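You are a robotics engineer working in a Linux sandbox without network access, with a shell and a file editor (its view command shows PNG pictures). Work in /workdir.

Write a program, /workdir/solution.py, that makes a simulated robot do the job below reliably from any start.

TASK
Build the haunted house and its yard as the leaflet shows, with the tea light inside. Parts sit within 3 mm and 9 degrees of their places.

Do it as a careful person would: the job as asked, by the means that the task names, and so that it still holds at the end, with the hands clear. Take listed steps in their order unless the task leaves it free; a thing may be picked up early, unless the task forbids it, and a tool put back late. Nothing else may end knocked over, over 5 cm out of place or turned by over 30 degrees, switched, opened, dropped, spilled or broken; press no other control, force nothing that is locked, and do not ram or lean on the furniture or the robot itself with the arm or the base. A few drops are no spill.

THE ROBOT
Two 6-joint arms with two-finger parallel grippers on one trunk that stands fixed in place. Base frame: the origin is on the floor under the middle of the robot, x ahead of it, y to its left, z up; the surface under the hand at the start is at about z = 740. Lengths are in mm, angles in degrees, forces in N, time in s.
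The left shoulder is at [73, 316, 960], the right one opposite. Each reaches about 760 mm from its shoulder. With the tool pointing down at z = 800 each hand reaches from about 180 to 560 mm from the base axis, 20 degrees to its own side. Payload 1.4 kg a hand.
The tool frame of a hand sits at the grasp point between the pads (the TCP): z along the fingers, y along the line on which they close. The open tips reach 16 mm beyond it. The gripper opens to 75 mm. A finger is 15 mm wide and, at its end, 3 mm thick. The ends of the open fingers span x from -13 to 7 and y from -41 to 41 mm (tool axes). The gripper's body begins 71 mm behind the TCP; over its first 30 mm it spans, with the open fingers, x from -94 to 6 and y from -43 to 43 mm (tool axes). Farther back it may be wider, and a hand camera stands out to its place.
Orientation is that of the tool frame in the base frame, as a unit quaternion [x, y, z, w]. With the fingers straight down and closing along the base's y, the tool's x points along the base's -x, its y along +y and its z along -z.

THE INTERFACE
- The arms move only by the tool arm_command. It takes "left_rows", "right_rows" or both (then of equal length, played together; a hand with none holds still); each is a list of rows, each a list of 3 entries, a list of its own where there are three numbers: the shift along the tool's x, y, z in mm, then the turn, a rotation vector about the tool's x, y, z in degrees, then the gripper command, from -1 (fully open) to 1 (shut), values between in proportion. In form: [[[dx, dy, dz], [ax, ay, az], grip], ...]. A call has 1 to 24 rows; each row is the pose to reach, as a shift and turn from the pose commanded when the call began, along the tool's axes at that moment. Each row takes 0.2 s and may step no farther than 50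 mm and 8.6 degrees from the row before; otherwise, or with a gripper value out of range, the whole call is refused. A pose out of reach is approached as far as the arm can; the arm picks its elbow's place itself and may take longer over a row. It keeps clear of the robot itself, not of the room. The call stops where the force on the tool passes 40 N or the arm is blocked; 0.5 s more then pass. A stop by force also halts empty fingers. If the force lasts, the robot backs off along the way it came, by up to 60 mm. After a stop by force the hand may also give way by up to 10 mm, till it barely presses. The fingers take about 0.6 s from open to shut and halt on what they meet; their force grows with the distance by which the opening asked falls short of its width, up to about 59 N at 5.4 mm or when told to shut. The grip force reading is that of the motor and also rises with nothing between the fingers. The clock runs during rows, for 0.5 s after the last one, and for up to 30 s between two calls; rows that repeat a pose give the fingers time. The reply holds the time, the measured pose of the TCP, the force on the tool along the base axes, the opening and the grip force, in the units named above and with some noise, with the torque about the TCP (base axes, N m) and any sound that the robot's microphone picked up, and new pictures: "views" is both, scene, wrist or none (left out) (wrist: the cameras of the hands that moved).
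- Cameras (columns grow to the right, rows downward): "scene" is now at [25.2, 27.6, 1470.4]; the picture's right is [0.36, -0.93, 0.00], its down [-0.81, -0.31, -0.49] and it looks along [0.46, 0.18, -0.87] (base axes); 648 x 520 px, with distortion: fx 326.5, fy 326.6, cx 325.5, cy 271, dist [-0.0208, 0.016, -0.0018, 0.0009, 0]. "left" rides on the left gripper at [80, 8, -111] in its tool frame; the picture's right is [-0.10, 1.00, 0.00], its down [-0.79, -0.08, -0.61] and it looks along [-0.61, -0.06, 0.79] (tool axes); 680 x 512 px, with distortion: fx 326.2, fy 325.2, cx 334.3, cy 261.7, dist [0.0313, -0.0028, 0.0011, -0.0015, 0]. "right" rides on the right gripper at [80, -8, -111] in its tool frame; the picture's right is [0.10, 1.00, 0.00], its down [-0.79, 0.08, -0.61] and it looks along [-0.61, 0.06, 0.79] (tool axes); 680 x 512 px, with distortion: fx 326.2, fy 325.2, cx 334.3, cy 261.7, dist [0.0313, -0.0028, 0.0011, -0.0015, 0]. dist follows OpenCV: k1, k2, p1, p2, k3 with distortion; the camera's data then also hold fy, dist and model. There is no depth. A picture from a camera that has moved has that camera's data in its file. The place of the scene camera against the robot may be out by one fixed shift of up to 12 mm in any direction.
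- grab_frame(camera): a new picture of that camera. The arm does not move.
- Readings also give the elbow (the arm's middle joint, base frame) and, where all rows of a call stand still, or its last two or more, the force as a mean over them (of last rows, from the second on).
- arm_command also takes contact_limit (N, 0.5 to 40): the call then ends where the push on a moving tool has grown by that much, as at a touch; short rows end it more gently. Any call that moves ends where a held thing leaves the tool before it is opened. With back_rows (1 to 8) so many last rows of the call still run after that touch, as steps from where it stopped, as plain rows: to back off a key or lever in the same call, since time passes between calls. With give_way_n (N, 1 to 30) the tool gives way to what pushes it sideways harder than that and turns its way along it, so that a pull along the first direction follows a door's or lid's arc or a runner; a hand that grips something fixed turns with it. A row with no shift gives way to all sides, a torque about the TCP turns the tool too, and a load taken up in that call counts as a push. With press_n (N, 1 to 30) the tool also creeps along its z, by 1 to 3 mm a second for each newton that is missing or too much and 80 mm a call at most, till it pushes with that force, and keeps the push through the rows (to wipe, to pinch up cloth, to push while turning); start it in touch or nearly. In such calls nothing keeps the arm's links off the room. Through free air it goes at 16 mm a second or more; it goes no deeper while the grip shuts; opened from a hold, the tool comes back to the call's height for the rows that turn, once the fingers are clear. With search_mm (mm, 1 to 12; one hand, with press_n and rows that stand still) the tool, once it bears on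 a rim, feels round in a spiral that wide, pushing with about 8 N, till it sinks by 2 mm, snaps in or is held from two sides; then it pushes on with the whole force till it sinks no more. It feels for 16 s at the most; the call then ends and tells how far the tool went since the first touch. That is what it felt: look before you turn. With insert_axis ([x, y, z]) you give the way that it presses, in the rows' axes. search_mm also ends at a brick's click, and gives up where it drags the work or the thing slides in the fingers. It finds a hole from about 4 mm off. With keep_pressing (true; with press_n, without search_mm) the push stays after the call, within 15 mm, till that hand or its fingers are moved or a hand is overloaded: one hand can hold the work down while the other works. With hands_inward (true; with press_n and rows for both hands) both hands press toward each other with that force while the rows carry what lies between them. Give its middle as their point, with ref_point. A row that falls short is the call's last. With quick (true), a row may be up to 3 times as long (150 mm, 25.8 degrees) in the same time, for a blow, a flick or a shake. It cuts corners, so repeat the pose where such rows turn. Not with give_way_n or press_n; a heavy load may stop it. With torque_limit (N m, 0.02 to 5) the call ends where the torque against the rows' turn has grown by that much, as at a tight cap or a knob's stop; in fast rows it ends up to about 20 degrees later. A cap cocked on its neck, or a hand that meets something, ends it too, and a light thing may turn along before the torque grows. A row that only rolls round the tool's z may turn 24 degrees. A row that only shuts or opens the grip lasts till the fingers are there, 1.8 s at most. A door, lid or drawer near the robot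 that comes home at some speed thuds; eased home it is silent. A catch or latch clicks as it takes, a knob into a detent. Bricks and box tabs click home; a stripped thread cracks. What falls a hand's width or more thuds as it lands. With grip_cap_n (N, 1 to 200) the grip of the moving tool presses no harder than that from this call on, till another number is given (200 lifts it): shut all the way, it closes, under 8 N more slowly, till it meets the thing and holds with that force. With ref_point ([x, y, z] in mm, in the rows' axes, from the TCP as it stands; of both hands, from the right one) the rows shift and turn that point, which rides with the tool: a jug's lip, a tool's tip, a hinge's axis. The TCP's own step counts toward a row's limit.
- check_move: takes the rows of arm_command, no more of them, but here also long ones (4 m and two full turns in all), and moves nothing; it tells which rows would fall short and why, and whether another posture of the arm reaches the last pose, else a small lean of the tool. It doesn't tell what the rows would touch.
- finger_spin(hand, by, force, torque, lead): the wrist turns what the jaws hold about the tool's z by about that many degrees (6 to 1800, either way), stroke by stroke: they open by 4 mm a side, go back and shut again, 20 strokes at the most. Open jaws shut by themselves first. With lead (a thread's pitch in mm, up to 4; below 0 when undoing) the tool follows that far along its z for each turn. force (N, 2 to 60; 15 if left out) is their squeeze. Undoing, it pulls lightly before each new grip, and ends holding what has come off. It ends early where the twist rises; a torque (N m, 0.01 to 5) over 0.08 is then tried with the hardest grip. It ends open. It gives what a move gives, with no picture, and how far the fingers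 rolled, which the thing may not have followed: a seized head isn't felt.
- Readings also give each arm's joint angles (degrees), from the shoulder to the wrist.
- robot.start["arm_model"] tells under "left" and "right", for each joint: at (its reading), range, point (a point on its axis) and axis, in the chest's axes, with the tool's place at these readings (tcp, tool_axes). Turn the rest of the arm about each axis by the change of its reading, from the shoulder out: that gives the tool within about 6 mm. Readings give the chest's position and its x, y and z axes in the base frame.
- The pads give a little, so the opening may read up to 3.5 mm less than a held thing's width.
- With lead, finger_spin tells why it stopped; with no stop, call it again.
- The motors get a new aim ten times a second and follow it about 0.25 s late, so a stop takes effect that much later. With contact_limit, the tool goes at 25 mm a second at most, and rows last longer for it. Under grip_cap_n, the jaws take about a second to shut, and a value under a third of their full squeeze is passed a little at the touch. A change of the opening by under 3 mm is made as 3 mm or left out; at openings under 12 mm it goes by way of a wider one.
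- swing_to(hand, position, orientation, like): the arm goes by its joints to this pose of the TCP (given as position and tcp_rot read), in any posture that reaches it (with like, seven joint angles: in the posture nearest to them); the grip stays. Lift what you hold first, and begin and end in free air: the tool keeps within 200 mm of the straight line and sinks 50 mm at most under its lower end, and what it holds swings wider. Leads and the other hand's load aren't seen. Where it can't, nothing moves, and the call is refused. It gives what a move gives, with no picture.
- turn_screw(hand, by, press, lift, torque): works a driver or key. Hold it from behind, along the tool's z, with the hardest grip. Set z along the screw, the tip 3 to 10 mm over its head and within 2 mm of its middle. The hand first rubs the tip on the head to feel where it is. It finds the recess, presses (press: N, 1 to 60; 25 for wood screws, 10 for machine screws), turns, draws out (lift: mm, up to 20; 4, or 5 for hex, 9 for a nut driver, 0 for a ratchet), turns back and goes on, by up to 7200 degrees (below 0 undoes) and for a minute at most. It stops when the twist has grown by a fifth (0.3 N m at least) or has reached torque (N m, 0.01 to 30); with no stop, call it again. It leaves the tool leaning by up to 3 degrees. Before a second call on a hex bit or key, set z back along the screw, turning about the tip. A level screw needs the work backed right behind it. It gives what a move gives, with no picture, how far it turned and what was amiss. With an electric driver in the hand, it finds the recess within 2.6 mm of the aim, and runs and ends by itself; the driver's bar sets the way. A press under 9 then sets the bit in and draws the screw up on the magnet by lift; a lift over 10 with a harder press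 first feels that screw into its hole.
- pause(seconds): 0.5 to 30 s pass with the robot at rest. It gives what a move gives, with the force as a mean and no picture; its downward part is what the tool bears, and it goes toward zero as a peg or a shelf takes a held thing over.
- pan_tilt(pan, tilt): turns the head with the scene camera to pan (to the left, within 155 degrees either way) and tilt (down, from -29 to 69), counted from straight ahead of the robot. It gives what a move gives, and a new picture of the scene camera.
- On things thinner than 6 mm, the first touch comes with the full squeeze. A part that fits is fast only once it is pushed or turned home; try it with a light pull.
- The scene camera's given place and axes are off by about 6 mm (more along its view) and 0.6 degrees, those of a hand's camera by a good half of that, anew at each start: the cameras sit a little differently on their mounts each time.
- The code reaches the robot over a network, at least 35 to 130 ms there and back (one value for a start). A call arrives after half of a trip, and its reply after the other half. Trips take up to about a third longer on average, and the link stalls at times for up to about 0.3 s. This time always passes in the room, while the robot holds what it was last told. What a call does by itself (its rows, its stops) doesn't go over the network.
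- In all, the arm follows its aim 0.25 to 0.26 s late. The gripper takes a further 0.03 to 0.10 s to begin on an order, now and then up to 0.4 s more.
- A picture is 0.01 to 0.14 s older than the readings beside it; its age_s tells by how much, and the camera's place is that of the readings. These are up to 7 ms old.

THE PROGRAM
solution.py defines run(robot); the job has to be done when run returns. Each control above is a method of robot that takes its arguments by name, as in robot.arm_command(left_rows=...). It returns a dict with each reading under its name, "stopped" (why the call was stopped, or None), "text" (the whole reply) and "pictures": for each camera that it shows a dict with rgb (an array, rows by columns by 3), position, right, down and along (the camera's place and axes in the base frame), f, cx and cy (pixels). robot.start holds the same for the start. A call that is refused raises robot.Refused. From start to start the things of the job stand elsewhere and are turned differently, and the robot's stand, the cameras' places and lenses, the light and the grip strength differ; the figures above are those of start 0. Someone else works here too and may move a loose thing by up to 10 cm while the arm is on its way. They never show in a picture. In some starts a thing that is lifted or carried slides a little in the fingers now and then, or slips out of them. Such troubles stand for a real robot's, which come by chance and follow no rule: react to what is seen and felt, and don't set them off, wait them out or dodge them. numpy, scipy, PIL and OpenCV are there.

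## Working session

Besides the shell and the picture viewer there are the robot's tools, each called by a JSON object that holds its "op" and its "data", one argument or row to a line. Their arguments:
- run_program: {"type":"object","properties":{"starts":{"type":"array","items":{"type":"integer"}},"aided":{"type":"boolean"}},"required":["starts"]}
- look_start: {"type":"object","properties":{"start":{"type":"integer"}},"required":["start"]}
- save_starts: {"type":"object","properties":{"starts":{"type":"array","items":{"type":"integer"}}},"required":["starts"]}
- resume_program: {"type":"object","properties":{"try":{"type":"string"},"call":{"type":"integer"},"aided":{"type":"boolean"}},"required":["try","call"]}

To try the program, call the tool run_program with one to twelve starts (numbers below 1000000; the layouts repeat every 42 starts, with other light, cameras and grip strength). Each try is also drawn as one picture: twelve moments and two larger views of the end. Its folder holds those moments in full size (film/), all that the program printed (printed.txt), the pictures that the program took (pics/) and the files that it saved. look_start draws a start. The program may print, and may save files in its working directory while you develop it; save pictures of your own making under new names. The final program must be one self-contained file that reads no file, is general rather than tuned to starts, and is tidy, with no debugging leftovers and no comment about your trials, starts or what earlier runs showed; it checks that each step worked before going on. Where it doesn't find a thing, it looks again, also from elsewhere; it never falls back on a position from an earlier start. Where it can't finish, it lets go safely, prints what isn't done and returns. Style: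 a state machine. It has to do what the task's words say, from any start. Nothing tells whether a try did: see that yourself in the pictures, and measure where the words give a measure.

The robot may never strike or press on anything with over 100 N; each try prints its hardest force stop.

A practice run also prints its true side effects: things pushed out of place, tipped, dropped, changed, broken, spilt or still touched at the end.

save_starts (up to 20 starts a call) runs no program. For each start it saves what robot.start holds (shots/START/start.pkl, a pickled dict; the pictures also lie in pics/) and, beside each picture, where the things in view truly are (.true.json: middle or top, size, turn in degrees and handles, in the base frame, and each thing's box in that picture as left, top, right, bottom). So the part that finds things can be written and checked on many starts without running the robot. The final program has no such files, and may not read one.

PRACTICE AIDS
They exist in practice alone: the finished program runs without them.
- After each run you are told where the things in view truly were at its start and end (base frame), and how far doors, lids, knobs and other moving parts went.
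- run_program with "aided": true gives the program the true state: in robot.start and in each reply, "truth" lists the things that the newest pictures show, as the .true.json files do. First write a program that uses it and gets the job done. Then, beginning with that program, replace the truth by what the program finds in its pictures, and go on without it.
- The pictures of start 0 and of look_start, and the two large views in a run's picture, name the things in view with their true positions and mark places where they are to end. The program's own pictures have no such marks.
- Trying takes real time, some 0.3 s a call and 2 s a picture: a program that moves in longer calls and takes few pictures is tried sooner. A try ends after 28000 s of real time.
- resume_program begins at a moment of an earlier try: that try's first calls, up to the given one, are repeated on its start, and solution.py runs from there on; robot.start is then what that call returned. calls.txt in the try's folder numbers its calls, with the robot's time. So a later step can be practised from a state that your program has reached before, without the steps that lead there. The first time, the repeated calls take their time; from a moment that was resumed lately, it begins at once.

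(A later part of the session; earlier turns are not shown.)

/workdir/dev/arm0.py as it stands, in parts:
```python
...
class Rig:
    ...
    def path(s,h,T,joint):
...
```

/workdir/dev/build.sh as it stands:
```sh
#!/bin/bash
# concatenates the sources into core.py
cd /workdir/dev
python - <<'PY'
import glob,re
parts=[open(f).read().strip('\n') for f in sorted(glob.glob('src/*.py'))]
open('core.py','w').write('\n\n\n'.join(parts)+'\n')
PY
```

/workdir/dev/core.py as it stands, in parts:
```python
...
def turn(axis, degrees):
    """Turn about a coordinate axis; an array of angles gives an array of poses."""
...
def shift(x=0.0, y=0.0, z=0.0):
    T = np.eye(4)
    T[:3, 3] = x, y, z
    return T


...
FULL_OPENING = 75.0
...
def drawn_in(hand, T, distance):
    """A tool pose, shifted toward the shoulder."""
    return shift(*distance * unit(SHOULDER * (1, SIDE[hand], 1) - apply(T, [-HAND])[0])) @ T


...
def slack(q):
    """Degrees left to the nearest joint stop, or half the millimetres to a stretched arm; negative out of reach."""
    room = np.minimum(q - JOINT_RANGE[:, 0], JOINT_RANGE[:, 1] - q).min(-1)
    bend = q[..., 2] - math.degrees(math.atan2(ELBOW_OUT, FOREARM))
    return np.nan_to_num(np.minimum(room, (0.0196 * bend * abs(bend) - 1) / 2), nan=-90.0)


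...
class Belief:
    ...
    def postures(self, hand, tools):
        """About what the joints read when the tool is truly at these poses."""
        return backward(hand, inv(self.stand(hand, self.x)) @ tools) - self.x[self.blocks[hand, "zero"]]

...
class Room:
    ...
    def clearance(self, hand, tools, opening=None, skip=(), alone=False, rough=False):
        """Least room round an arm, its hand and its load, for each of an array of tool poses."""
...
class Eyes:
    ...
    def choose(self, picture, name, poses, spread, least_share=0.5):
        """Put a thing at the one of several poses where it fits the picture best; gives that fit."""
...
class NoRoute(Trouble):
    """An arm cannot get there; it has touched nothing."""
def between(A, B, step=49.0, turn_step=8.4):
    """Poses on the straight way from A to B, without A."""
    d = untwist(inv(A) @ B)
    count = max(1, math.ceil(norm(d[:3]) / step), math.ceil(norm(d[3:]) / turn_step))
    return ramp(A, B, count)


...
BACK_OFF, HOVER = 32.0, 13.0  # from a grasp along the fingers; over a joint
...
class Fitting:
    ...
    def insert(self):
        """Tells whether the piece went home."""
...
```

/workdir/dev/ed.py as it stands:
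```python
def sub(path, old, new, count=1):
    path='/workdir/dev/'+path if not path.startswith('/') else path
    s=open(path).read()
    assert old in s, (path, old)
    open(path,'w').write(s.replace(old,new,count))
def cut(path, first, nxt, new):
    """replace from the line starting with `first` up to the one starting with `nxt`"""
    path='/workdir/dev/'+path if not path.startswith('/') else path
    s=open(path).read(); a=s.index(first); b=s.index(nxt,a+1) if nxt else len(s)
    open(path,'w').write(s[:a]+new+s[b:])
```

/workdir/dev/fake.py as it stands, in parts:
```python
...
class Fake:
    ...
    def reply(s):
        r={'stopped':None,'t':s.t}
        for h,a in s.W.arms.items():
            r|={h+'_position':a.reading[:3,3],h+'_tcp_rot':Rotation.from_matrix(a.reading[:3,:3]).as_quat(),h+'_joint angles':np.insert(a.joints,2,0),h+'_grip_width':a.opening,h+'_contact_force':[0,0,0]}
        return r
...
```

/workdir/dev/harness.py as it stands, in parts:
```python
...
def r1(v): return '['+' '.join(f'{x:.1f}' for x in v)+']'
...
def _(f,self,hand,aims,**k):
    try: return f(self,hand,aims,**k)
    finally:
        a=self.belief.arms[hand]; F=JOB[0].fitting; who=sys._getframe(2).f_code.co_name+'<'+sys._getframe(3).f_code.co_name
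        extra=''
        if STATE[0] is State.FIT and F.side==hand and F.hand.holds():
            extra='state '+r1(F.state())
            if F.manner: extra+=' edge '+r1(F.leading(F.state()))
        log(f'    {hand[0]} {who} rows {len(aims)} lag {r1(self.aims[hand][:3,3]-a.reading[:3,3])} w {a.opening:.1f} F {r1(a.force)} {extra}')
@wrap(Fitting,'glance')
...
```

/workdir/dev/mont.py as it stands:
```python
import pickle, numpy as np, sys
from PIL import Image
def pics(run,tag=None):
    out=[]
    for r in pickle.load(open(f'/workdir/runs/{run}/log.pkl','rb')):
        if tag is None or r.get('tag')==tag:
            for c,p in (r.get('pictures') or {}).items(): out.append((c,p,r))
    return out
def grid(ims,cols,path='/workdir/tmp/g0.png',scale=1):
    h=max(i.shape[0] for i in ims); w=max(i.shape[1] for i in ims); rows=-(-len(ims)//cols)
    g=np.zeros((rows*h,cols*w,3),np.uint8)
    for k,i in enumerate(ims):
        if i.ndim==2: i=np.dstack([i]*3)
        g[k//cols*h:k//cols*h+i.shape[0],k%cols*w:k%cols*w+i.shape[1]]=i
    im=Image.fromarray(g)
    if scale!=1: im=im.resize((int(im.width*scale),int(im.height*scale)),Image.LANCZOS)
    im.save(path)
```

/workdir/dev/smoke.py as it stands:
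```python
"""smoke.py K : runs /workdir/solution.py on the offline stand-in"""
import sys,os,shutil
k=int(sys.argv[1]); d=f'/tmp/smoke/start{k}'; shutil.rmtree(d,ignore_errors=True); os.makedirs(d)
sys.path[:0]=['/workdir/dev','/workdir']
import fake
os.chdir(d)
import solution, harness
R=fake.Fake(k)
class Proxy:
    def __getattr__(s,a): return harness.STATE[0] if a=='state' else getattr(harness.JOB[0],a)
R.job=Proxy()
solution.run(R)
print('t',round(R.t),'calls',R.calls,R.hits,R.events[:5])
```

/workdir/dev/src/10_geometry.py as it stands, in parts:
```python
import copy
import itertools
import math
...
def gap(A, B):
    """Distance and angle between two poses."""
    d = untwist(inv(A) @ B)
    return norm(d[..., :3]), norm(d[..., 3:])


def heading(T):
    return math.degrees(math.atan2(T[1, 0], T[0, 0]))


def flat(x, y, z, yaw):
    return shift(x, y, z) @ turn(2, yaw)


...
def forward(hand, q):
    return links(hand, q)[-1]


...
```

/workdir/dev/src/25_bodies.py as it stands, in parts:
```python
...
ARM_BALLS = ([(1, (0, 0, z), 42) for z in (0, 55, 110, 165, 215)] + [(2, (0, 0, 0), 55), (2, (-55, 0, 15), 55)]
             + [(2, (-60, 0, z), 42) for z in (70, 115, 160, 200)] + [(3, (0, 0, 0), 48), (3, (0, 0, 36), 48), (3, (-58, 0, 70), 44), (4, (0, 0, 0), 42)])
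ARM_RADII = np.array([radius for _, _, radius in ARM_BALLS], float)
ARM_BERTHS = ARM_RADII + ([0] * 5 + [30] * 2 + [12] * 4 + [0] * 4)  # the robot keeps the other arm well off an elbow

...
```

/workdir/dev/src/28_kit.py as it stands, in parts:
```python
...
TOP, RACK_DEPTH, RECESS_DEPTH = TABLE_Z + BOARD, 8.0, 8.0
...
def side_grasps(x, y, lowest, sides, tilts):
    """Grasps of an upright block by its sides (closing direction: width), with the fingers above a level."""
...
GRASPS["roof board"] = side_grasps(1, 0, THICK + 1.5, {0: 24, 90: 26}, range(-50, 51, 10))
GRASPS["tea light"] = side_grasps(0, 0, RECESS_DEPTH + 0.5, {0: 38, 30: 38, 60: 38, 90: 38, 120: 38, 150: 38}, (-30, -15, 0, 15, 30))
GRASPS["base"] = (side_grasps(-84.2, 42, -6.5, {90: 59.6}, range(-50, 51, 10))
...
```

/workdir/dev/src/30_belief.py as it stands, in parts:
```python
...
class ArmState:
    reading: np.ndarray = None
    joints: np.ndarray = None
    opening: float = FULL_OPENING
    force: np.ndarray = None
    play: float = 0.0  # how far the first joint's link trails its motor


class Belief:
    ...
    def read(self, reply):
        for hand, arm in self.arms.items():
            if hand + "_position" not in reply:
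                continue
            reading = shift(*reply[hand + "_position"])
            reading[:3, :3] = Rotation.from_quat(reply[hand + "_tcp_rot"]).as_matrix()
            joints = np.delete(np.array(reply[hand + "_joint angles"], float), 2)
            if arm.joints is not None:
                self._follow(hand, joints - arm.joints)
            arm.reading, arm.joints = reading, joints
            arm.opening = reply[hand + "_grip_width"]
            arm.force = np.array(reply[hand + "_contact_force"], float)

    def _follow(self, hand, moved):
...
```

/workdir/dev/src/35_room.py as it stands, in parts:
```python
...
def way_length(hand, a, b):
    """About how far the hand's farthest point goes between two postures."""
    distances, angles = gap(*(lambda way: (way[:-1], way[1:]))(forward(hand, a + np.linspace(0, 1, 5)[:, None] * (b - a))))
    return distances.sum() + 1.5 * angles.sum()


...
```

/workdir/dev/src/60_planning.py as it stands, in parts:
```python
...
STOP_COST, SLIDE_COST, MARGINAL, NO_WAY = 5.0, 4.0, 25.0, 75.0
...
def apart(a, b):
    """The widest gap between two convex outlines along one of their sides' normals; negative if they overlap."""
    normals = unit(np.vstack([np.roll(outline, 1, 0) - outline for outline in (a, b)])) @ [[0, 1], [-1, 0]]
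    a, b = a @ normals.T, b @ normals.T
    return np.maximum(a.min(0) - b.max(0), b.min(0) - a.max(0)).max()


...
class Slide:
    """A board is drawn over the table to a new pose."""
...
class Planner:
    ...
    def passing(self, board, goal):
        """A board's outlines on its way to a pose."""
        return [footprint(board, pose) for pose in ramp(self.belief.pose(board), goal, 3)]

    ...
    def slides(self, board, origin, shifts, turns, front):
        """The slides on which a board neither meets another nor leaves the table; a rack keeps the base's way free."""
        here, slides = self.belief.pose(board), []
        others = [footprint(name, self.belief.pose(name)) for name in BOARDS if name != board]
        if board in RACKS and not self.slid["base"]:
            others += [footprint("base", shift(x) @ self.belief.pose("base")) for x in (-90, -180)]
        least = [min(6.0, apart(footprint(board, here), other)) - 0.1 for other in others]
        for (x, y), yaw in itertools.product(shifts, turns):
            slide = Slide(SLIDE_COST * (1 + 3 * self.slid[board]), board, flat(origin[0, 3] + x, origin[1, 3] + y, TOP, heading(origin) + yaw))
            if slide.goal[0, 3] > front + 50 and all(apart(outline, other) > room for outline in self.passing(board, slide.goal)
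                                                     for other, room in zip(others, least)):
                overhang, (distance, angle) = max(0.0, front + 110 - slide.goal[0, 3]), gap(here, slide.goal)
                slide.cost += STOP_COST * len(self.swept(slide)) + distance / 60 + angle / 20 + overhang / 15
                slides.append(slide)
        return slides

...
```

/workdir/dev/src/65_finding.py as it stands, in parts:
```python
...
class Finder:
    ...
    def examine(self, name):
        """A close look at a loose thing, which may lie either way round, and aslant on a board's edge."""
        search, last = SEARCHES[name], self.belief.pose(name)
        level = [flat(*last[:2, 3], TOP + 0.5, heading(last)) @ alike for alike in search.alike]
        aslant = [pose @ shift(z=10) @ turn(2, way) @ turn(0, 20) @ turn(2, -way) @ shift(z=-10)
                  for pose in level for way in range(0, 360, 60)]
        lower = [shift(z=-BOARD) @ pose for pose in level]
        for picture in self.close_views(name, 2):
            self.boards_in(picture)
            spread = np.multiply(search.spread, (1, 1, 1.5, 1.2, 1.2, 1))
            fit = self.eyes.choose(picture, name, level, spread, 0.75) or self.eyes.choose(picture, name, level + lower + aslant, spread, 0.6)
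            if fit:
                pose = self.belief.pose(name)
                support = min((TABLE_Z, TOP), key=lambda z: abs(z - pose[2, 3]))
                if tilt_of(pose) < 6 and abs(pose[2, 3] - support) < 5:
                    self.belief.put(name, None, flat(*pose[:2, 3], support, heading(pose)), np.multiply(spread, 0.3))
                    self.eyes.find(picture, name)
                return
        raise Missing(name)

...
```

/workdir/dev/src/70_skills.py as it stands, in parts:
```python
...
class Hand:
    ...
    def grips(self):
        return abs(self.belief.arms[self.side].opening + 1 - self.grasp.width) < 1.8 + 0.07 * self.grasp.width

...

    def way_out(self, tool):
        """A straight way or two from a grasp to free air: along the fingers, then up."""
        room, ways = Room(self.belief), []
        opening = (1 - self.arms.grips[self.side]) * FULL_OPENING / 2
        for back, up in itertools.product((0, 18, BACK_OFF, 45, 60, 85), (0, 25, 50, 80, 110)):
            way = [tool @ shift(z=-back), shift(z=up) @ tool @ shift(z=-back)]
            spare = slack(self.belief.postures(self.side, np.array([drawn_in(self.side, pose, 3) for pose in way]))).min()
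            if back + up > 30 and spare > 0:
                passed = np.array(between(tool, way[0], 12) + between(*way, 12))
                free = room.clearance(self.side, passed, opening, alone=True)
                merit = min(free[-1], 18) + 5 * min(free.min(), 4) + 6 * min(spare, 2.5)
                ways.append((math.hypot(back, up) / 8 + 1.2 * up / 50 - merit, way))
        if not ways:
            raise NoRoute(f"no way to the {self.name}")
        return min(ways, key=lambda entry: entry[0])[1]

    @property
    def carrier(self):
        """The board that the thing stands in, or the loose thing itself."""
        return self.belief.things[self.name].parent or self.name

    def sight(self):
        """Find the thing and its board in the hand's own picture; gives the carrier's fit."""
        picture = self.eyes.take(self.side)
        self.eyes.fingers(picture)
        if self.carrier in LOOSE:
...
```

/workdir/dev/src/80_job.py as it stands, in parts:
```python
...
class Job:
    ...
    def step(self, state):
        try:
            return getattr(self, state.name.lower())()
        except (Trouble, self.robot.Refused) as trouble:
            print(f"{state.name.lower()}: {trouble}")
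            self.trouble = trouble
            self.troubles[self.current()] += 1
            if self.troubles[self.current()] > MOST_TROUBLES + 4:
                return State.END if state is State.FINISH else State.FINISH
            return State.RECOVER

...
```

```bash
cd /workdir/dev; for r in 021_start22 022_start140 024_start208; do echo == $r; grep -m1 -B9 -A3 "not between" ../runs/$r/log.txt | cut -c1-170; done; grep -h SOUND ../runs/02*/log.txt | sed 's/.*SOUND//' | sort | uniq -c | sort -rn | head
```

```text
== 021_start22
  66.0 #30       r fingers: ok sh 0.70 am 64 su 0 d [0.0 0.0 -0.0 -0.0 0.0 0.0]
  66.0 #30         (r base: sh 0.99 am 135 su 2 d [0.4 -0.7 -1.3 -0.1 -0.1 0.0])
  66.0 #30       r base: ok sh 0.99 am 135 su 2 d [0.4 -0.7 -1.3 -0.1 -0.1 0.0]
  66.0 #30         (r right rack: sh 0.86 am 130 su 1 d [-0.2 0.0 0.0 -0.0 0.0 -0.0])
  66.0 #30       r right rack: ok sh 0.86 am 130 su 1 d [-0.2 0.0 0.0 -0.0 0.0 -0.0]
  66.0 #30         (r tea light: sh 0.00 am 0 su 0 d [-0.0 0.0 -0.0 0.0 0.0 -0.0])
  66.0 #30         (r tea light: sh 0.16 am 13 su 6 d [3.3 -12.4 -0.1 3.1 -0.4 1.1])
  66.0 #30       r tea light: NO sh 0.00 am 0 su 0 d [-0.0 0.0 -0.0 0.0 0.0 -0.0]
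  70.0 #31     r jaws<take_hold rows 2 lag [-0.7 0.2 -0.5] w 0.0 F [0.0 0.3 -0.6] 
  70.0 #31 PRINT pick: the tea light is not between the fingers
  70.0 #31 RECOVER tea light cpu 27
  70.9 #32     r relax<let_go rows 2 lag [0.0 -0.0 0.0] w 0.0 F [0.1 -0.1 0.0] 
  72.3 #33     r jaws<let_go rows 2 lag [0.0 0.1 -0.1] w 47.8 F [-0.1 -0.2 0.6] 
== 022_start140
 574.9 #278         (l base: sh 0.55 am 414 su 2 d [-2.0 -1.1 -0.7 -0.1 0.0 -1.8])
 574.9 #278       l base: ok sh 0.64 am 481 su 20 d [1.2 -1.7 -1.2 -0.2 0.0 -0.2]
 574.9 #278         (l left roof board: sh 0.24 am 68 su 1 d [-0.2 0.0 0.2 -0.1 0.2 0.0])
 574.9 #278       l left roof board: NO sh 0.24 am 68 su 1 d [-0.2 0.0 0.2 -0.1 0.2 0.0]
 576.7 #279     l slide<settle rows 2 lag [-0.8 3.0 -3.3] w 41.1 F [0.6 -2.0 1.1] 
 577.7 #280     l slide<settle rows 2 lag [1.2 1.6 2.0] w 41.1 F [1.0 -1.7 -1.2] 
 578.7 #281     l slide<settle rows 2 lag [0.7 1.0 1.3] w 41.1 F [0.9 -1.9 -0.9] 
 579.7 #282     l slide<settle rows 2 lag [1.1 1.0 -0.1] w 41.1 F [0.3 -2.1 -0.5] 
 580.9 #283     l jaws<take_hold rows 2 lag [1.0 1.1 -0.1] w 0.0 F [0.4 -0.7 0.7] 
 580.9 #283 PRINT pick: the left roof board is not between the fingers
 580.9 #283 RECOVER left roof board cpu 200
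 582.0 #284     l relax<let_go rows 2 lag [1.0 1.6 -0.1] w 0.0 F [-2.2 4.3 1.2] 
 583.1 #285     l jaws<let_go rows 2 lag [0.4 1.0 -0.1] w 34.0 F [0.9 0.4 0.3] 
== 024_start208
 417.2 #245       l right rack: ok sh 0.95 am 249 su 7 d [-0.4 0.8 -0.5 -0.1 0.1 0.1]
 417.2 #245         (l left roof board: sh 0.75 am 212 su 2 d [0.3 -0.3 0.0 0.0 -0.1 0.0])
 417.2 #245         (l left roof board: sh 0.75 am 214 su 0 d [0.3 -0.3 0.1 0.2 -0.0 0.0])
 417.2 #245       l left roof board: ok sh 0.75 am 212 su 2 d [0.3 -0.3 0.0 0.0 -0.1 0.0]
 419.1 #246     l slide<settle rows 2 lag [-9.2 8.1 -9.5] w 43.2 F [-1.1 -0.6 2.4] 
 420.4 #247     l slide<settle rows 3 lag [-12.5 12.1 -16.6] w 43.2 F [0.4 -0.2 6.0] 
 421.6 #248     l slide<settle rows 3 lag [-13.0 11.9 -16.9] w 43.2 F [2.2 -3.4 5.0] 
 422.8 #249     l slide<settle rows 3 lag [-13.4 11.5 -16.6] w 43.2 F [-3.4 2.9 6.9] 
 424.1 #250     l jaws<take_hold rows 2 lag [-9.3 10.7 -17.9] w 0.0 F [1.1 -2.8 5.8] 
 424.1 #250 PRINT pick: the left roof board is not between the fingers
 424.1 #250 RECOVER left roof board cpu 89
 425.1 #251     l relax<let_go rows 2 lag [-0.7 0.0 -0.9] w 0.0 F [-5.7 7.2 0.9] 
 426.4 #252     l jaws<let_go rows 2 lag [-0.3 0.7 -0.4] w 35.1 F [1.7 -1.7 1.4] 
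```

```bash
cd /workdir/dev; cat > /tmp/e2.py <<'EOF'
import sys; sys.path.insert(0,'/workdir/dev')
from ed import *
sub('src/10_geometry.py','import copy\n','''"""Builds the haunted house and its yard from the kit, in the leaflet's order, with the tea light inside.

The pieces' outlines are fitted to the pictures; one Kalman filter learns from these fits where the things
are and how the arms' readings err. One hand takes each piece and leads it into its joint, while the other
hand's camera watches. `Job`, at the end of the file, is the state machine.
"""

import copy
''')
sub('src/25_bodies.py',"""             + [(2, (-60, 0, z), 42) for z in (70, 115, 160, 200)] + [(3, (0, 0, 0), 48), (3, (0, 0, 36), 48), (3, (-58, 0, 70), 44), (4, (0, 0, 0), 42)])
""","""             + [(2, (-60, 0, z), 42) for z in (70, 115, 160, 200)]
             + [(3, (0, 0, 0), 48), (3, (0, 0, 36), 48), (3, (-58, 0, 70), 44), (4, (0, 0, 0), 42)])  # link, middle, radius
""")
sub('src/28_kit.py',"""side_grasps(0, 0, RECESS_DEPTH + 0.5, {0: 38, 30: 38, 60: 38, 90: 38, 120: 38, 150: 38}, (-30, -15, 0, 15, 30))""",
"""side_grasps(0, 0, RECESS_DEPTH + 0.5, dict.fromkeys(range(0, 180, 30), 38), range(-30, 31, 15))""")
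sub('src/60_planning.py',"""            slide = Slide(SLIDE_COST * (1 + 3 * self.slid[board]), board, flat(origin[0, 3] + x, origin[1, 3] + y, TOP, heading(origin) + yaw))
""","""            goal = flat(origin[0, 3] + x, origin[1, 3] + y, TOP, heading(origin) + yaw)
            slide = Slide(SLIDE_COST * (1 + 3 * self.slid[board]), board, goal)
""")
sub('src/60_planning.py',"""            if slide.goal[0, 3] > front + 50 and all(apart(outline, other) > room for outline in self.passing(board, slide.goal)
                                                     for other, room in zip(others, least)):
                overhang, (distance, angle) = max(0.0, front + 110 - slide.goal[0, 3]), gap(here, slide.goal)
""","""            if goal[0, 3] > front + 50 and all(apart(outline, other) > room for outline in self.passing(board, goal)
                                               for other, room in zip(others, least)):
                overhang, (distance, angle) = max(0.0, front + 110 - goal[0, 3]), gap(here, goal)
""")
sub('src/65_finding.py',"""            fit = self.eyes.choose(picture, name, level, spread, 0.75) or self.eyes.choose(picture, name, level + lower + aslant, spread, 0.6)
""","""            fit = (self.eyes.choose(picture, name, level, spread, 0.75)
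                   or self.eyes.choose(picture, name, level + lower + aslant, spread, 0.6))
""")
sub('src/35_room.py',"""    distances, angles = gap(*(lambda way: (way[:-1], way[1:]))(forward(hand, a + np.linspace(0, 1, 5)[:, None] * (b - a))))
""","""    way = forward(hand, a + np.linspace(0, 1, 5)[:, None] * (b - a))
    distances, angles = gap(way[:-1], way[1:])
""")
sub('src/30_belief.py',"    force: np.ndarray = None\n","")
sub('src/30_belief.py',"""            arm.force = np.array(reply[hand + "_contact_force"], float)\n""","")
sub('harness.py',"F {r1(a.force)}","F {r1(self.robot.last.get(hand+'_contact_force',[0]))}")
sub('src/80_job.py',"except (Trouble, self.robot.Refused) as trouble:","except (Trouble, self.robot.Refused, np.linalg.LinAlgError) as trouble:")
EOF
python3 /tmp/e2.py; grep -n "\.force" *.py | grep -v "^core" | head; ./build.sh; (python3 smoke.py 18 > /tmp/s18.txt 2>&1 &  python3 smoke.py 24 > /tmp/s24.txt 2>&1; wait); tail -5 /tmp/s18.txt /tmp/s24.txt
```

```text
tail: option used in invalid context -- 5
```

```bash
cd /workdir/dev; tail -n 8 /tmp/s18.txt; tail -n 8 /tmp/s24.txt
```

```text
792 The haunted house and its yard are built.
t 792 calls 510 {'ARRANGE tea light l fine left wall': -2.0, 'ARRANGE tea light l fine base': -5.5, 'FIT tea light r fine base': -1.0, 'RELEASE tea light r fine base': -5.9, 'RELEASE left gravestone r fine base': -0.9} []
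663 recover: no free way for the right arm
663 recover: no free way for the right arm
663 recover: no free way for the right arm
663 recover: no free way for the right arm
663 recover: no free way for the right arm
663 recover: no free way for the right arm
671 Not done: pumpkin, ghost, left fence, right fence
t 671 calls 426 {'ARRANGE tea light l fine base': -5.7, 'FIT tea light r fine base': -1.6, 'RELEASE tea light r fine base': -6.0} []
```

```bash
cd /tmp/smoke/start24; cat /tmp/s24.txt | head -20; grep -vE "^\s*[0-9.]+ #[0-9]+ {5,}" log.txt | tail -75 | head -60 | cut -c1-170
```

```text
658 release: no way to the pumpkin
663 recover: no free way for the right arm
663 recover: no free way for the right arm
663 recover: no free way for the right arm
663 recover: no free way for the right arm
663 recover: no free way for the right arm
663 recover: no free way for the right arm
663 recover: no free way for the right arm
663 recover: no free way for the right arm
663 recover: no free way for the right arm
663 recover: no free way for the right arm
663 recover: no free way for the right arm
663 recover: no free way for the right arm
671 Not done: pumpkin, ghost, left fence, right fence
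t 671 calls 426 {'ARRANGE tea light l fine base': -5.7, 'FIT tea light r fine base': -1.6, 'RELEASE tea light r fine base': -6.0} []
 479.7 #306 PICK left gravestone cpu 119
 489.7 #312 CARRY left gravestone cpu 119
 494.3 #313 FIT left gravestone cpu 120
 506.6 #321   GLANCE land left gravestone aim [0.0 -2.0] read [-0.2 -0.2 -2.2] seen [0.1 -0.1 -2.1] state [0.1 -0.0 6.2 -16.0 -0.0 -0.0]
 510.5 #324   GLANCE press_home left gravestone aim [0.0 -2.0] read [-0.3 1.4 -7.9] seen [-0.0 0.2 -7.9] state [-0.0 0.2 -0.1 -0.2 2.6 0.3]
 510.5 #324   INSERT left gravestone left slot manner 1 OK 7s
 510.5 #324 RELEASE left gravestone cpu 122
 515.4 #327 CHECK left gravestone cpu 122
 515.4 #328 PLAN left gravestone cpu 122
 515.4 #328   hop left gravestone left grasp 70 cost 6.8 to place
 515.4 #328 PICK left gravestone cpu 123
 525.6 #334 CARRY left gravestone cpu 123
 528.0 #335 FIT left gravestone cpu 124
 537.5 #343   GLANCE land left gravestone aim [0.0 -2.0] read [-0.5 -1.0 -2.3] seen [0.1 -0.1 -1.9] state [0.1 -0.1 6.3 -15.8 -0.0 -0.0]
 541.4 #346   GLANCE press_home left gravestone aim [0.0 -2.0] read [-0.1 0.2 -7.9] seen [-0.0 0.1 -7.8] state [0.0 0.1 -0.1 1.3 0.2 0.4]
 541.4 #346   INSERT left gravestone left slot manner 1 OK 7s
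 541.4 #346 RELEASE left gravestone cpu 125
 547.1 #349 CHECK left gravestone cpu 126
 552.0 #355 PLAN right gravestone cpu 126
 552.0 #355   hop right gravestone right grasp 19 cost 12.2 to stop right rack [-105.0 30.0]
 552.0 #355 PICK right gravestone cpu 128
 562.0 #361 CARRY right gravestone cpu 129
 565.2 #362 FIT right gravestone cpu 129
 574.9 #370   GLANCE land right gravestone aim [0.0 -2.0] read [0.2 -0.1 -2.3] seen [0.1 0.1 -2.2] state [0.1 -0.2 6.3 15.8 -0.0 0.0]
 578.8 #373   GLANCE press_home right gravestone aim [0.0 -2.0] read [-1.6 0.8 -8.1] seen [0.2 0.3 -8.3] state [0.2 -0.3 -0.4 -1.6 -1.4 0.2]
 578.8 #373   INSERT right gravestone right slot manner -1 OK 7s
 578.8 #373 RELEASE right gravestone cpu 135
 583.7 #376 CHECK right gravestone cpu 136
 583.7 #377 PLAN right gravestone cpu 136
 583.7 #377   hop right gravestone left grasp 64 cost 7.0 to place
 583.7 #377 PICK right gravestone cpu 136
 596.7 #384 CARRY right gravestone cpu 136
 604.1 #386 FIT right gravestone cpu 138
 610.4 #393   GLANCE land right gravestone aim [0.0 -2.0] read [0.3 -1.0 -2.1] seen [-0.1 -0.1 -2.0] state [-0.0 0.0 6.3 16.0 0.0 -0.1]
 614.3 #396   GLANCE press_home right gravestone aim [0.0 -2.0] read [-0.1 -0.1 -7.7] seen [-0.0 -0.1 -7.7] state [-0.0 0.1 -0.0 -0.9 -1.2 0.4]
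 614.3 #396   INSERT right gravestone left slot manner -1 OK 7s
 614.3 #396 RELEASE right gravestone cpu 140
 619.2 #399 CHECK right gravestone cpu 140
 619.2 #401 PLAN pumpkin cpu 140
 619.2 #401   hop pumpkin right grasp 48 cost 2.8 to place
 619.2 #401 PICK pumpkin cpu 140
 629.4 #407 CARRY pumpkin cpu 141
 643.8 #410 FIT pumpkin cpu 142
 651.2 #418   GLANCE land pumpkin aim [0.0 -2.0] read [0.4 0.5 -2.4] seen [0.0 0.2 -2.2] state [0.0 0.3 6.0 -15.9 -0.0 0.0]
 655.1 #421   GLANCE press_home pumpkin aim [0.0 -2.0] read [-0.1 0.8 -8.4] seen [-0.0 0.2 -7.7] state [0.0 0.2 -0.1 2.0 -1.8 0.4]
 655.1 #421   INSERT pumpkin right slot manner 1 OK 7s
 655.1 #421 RELEASE pumpkin cpu 145
 658.0 #423 PRINT release: no way to the pumpkin
 658.0 #423 RECOVER pumpkin cpu 145
 662.8 #424 PRINT recover: no free way for the right arm
 662.8 #424 RECOVER pumpkin cpu 149
 662.8 #424 PRINT recover: no free way for the right arm
 662.8 #424 RECOVER pumpkin cpu 154
 662.8 #424 PRINT recover: no free way for the right arm
 662.8 #424 RECOVER pumpkin cpu 158
 662.8 #424 PRINT recover: no free way for the right arm
 662.8 #424 RECOVER pumpkin cpu 162
 662.8 #424 PRINT recover: no free way for the right arm
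 662.8 #424 RECOVER pumpkin cpu 166
 662.8 #424 PRINT recover: no free way for the right arm
```

```bash
cd /tmp/smoke/start24; grep -E "#(40[6-9]|41[0-9]|42[0-6]) " log.txt | grep -v "(" | cut -c1-200 | head -50; python3 - <<'EOF'
import sys; sys.path.insert(0,'/workdir/dev')
import pickle,numpy as np
from load import *
L=pickle.load(open('calls.pkl','rb'))
for n,k,kw,r in L:
    if 407<=n<=426 and 'right_joint angles' in r:
        q=np.delete(np.array(r['right_joint angles']),2); print(n,k,list(kw),np.round(q,1),round(float(slack(q)),1),np.round(r['right_position']))
EOF
```

```text
 627.8 #406     r jaws<take_hold rows 2 lag [-1.7 1.2 -3.3] w 3.2 F [0.0 0.0 0.0] 
 629.4 #407     r slide<rise rows 5 lag [1.7 -0.4 3.6] w 3.2 F [0.0 0.0 0.0] 
 629.4 #407     drawn pumpkin True
 629.4 #407 CARRY pumpkin cpu 141
 633.2 #408     l travel<travel rows 16 lag [-0.6 0.5 3.0] w 36.5 F [0.0 0.0 0.0] 
 643.8 #410     r travel<travel rows 47 lag [-0.2 1.2 -2.1] w 3.2 F [0.0 0.0 0.0] 
 643.8 #410 FIT pumpkin cpu 142
 643.8 #411       r base: ok sh 0.90 am 758 su 0 d [0.2 -0.1 -0.1 0.0 -0.0 -0.0]
 643.8 #411       r pumpkin: ok sh 0.90 am 50 su 1 d [0.2 0.2 0.1 0.0 -0.1 -0.1]
 647.9 #412     l travel<travel rows 15 lag [-0.1 -0.8 -1.2] w 36.5 F [0.0 0.0 0.0] 
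 647.9 #413       l base: ok sh 0.90 am 819 su 1 d [-0.2 -0.8 -0.2 -0.0 0.0 0.1]
 647.9 #413       l pumpkin: ok sh 0.90 am 66 su 0 d [0.0 -0.1 -0.5 -0.0 0.1 -0.0]
 647.9 #414       r base: ok sh 0.90 am 757 su 0 d [0.0 0.0 -0.0 -0.0 0.0 -0.0]
 647.9 #414       r pumpkin: ok sh 0.90 am 46 su 0 d [-0.0 0.0 0.0 0.0 0.0 0.0]
 649.8 #415     r slide<hover rows 2 lag [-1.2 -1.3 -4.4] w 3.2 F [0.0 0.0 0.0] state [0.1 -1.5 11.5 -15.9 -0.0 -0.0] edge [0.1 -1.6 3.2]
 651.2 #416     r slide<land rows 4 lag [-0.2 0.1 -5.1] w 3.2 F [0.0 0.0 0.0] state [0.4 0.4 5.9 -15.9 -0.0 0.0] edge [0.4 0.3 -2.4]
 651.2 #418       l base: ok sh 0.90 am 785 su 0 d [-0.0 -0.2 0.0 0.0 -0.0 0.1]
 651.2 #418       r base: ok sh 0.90 am 576 su 0 d [0.3 0.3 -0.1 0.0 -0.0 -0.1]
 651.2 #418       l pumpkin: ok sh 0.90 am 53 su 0 d [-0.1 -0.0 0.1 -0.0 0.0 -0.0]
 651.2 #418   GLANCE land pumpkin aim [0.0 -2.0] read [0.4 0.5 -2.4] seen [0.0 0.2 -2.2] state [0.0 0.3 6.0 -15.9 -0.0 0.0]
 655.1 #419     r follow<right rows 12 lag [-7.0 -7.0 -12.5] w 3.2 F [0.0 0.0 0.0] state [-0.1 0.7 -0.7 2.0 -1.9 0.2] edge [-0.1 0.7 -8.4]
 655.1 #421       l base: ok sh 0.90 am 752 su 0 d [-0.0 -0.0 0.0 0.0 -0.0 0.0]
 655.1 #421       r base: ok sh 0.90 am 863 su 0 d [0.1 0.7 -0.5 0.1 0.0 -0.1]
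 655.1 #421       l pumpkin: ok sh 0.90 am 46 su 0 d [0.0 0.1 0.1 0.0 -0.0 0.0]
 655.1 #421       r pumpkin: ok sh 0.90 am 41 su 0 d [-0.0 -0.0 0.0 -0.0 0.0 0.0]
 655.1 #421   GLANCE press_home pumpkin aim [0.0 -2.0] read [-0.1 0.8 -8.4] seen [-0.0 0.2 -7.7] state [0.0 0.2 -0.1 2.0 -1.8 0.4]
 655.1 #421   INSERT pumpkin right slot manner 1 OK 7s
 655.1 #421 RELEASE pumpkin cpu 145
 657.0 #422     r relax<let_go rows 2 lag [0.3 -1.6 -2.8] w 3.2 F [0.0 0.0 0.0] 
 658.0 #423     r jaws<let_go rows 2 lag [0.3 -1.6 -2.8] w 13.5 F [0.0 0.0 0.0] 
 658.0 #423 PRINT release: no way to the pumpkin
 658.0 #423 RECOVER pumpkin cpu 145
 662.8 #424     l travel<travel rows 21 lag [-0.6 0.0 0.8] w 36.5 F [0.0 0.0 0.0] 
 662.8 #424 PRINT recover: no free way for the right arm
 662.8 #424 RECOVER pumpkin cpu 149
 662.8 #424 PRINT recover: no free way for the right arm
 662.8 #424 RECOVER pumpkin cpu 154
 662.8 #424 PRINT recover: no free way for the right arm
 662.8 #424 RECOVER pumpkin cpu 158
 662.8 #424 PRINT recover: no free way for the right arm
 662.8 #424 RECOVER pumpkin cpu 162
 662.8 #424 PRINT recover: no free way for the right arm
 662.8 #424 RECOVER pumpkin cpu 166
 662.8 #424 PRINT recover: no free way for the right arm
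 662.8 #424 RECOVER pumpkin cpu 169
 662.8 #424 PRINT recover: no free way for the right arm
 662.8 #424 RECOVER pumpkin cpu 173
 662.8 #424 PRINT recover: no free way for the right arm
 662.8 #424 RECOVER pumpkin cpu 177
 662.8 #424 PRINT recover: no free way for the right arm
407 arm_command ['right_rows'] [-9.2 47.6 87.1 52.3 68.6 73.9] 35.7 [ 465. -264.  798.]
408 arm_command ['left_rows'] [-9.2 47.6 87.1 52.3 68.6 73.9] 35.7 [ 465. -264.  798.]
409 arm_command ['right_rows'] [ 33.3  32.2  82.9  42.   88.4 -19.1] 46.0 [453. -54. 896.]
410 arm_command ['right_rows'] [  70.6   52.8   79.1   32.8  105.9 -101.1] 16.9 [315. 161. 789.]
412 arm_command ['left_rows'] [  70.6   52.8   79.1   32.8  105.9 -101.1] 16.9 [315. 161. 789.]
415 arm_command ['right_rows'] [  70.8   54.3   79.2   31.3  105.9 -101.6] 16.4 [314. 163. 777.]
416 arm_command ['right_rows'] [  70.7   54.6   80.1   30.1  105.9 -101.6] 16.4 [313. 160. 772.]
419 arm_command ['right_rows'] [  70.9   84.2   19.6   78.4  106.5 -102.1] -0.2 [319. 177. 765.]
422 arm_command ['right_rows'] [  71.    83.8   19.8   78.2  106.5 -102.1] -0.1 [318. 179. 768.]
423 arm_command ['right_rows', 'grip_cap_n'] [  71.    83.8   19.8   78.2  106.5 -102.1] -0.1 [318. 179. 768.]
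424 arm_command ['left_rows'] [  71.    83.8   19.8   78.2  106.5 -102.1] -0.1 [318. 179. 768.]
425 arm_command ['right_rows'] [  1.8  17.4  76.8  73.5 106.3 -34.4] 14.5 [ 422. -359. 1025.]
426 arm_command ['right_rows'] [-44.9  -9.6  99.8  70.2  90.1  -0.3] 17.8 [ 244. -484. 1038.]
```

```bash
cd /workdir/dev; cat > /tmp/e3.py <<'EOF'
import sys; sys.path.insert(0,'/workdir/dev')
from ed import *
cut('src/70_skills.py','    def way_out(self, tool):','    @property\n    def carrier','''    def ways_out(self, tool, lean):
        """The ways from a grasp to free air that are in reach, each with its cost: along the fingers, then up."""
        room, opening = Room(self.belief), (1 - self.arms.grips[self.side]) * FULL_OPENING / 2
        for back, up in itertools.product((0, 18, BACK_OFF, 45, 60, 85), (0, 25, 50, 80, 110)):
            corner = tool @ shift(z=-back) @ lean
            way = [corner, shift(z=up) @ corner]
            spare = slack(self.belief.postures(self.side, np.array([drawn_in(self.side, pose, 3) for pose in way]))).min()
            if back + up > 30 and spare > 0:
                passed = np.array(between(tool, corner, 12) + between(*way, 12))
                free = room.clearance(self.side, passed, opening, alone=True)
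                merit = min(free[-1], 18) + 5 * min(free.min(), 4) + 6 * min(spare, 2.5)
                yield math.hypot(back, up) / 8 + 1.2 * up / 50 - merit, way

    def way_out(self, tool):
        """The best of them; the hand leans on its way only if the arm is at its limits."""
        for leans in ([np.eye(4)], *([turn(axis, way * angle) for axis in (0, 1) for way in (1, -1)] for angle in (4, 9))):
            ways = [way for lean in leans for way in self.ways_out(tool, lean)]
            if ways:
                return min(ways, key=lambda entry: entry[0])[1]
        raise NoRoute(f"no way to or from the {self.name}")

''')
EOF
python3 /tmp/e3.py; ./build.sh; (python3 smoke.py 33 > /tmp/s33.txt 2>&1 &  python3 smoke.py 24 > /tmp/s24.txt 2>&1; wait); tail -n 8 /tmp/s33.txt; tail -n 8 /tmp/s24.txt
```

```text
858 The haunted house and its yard are built.
t 858 calls 547 {'ARRANGE tea light l fine right wall': -2.0, 'FIT tea light r fine base': -1.5, 'RELEASE tea light r fine base': -5.7} []
772 plan: no way to move the right fence
861 The haunted house and its yard are built.
t 861 calls 535 {'ARRANGE tea light l fine base': -5.7, 'FIT tea light r fine base': -1.6, 'RELEASE tea light r fine base': -6.0, 'RELEASE right fence r fine base': -1.8} []
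```

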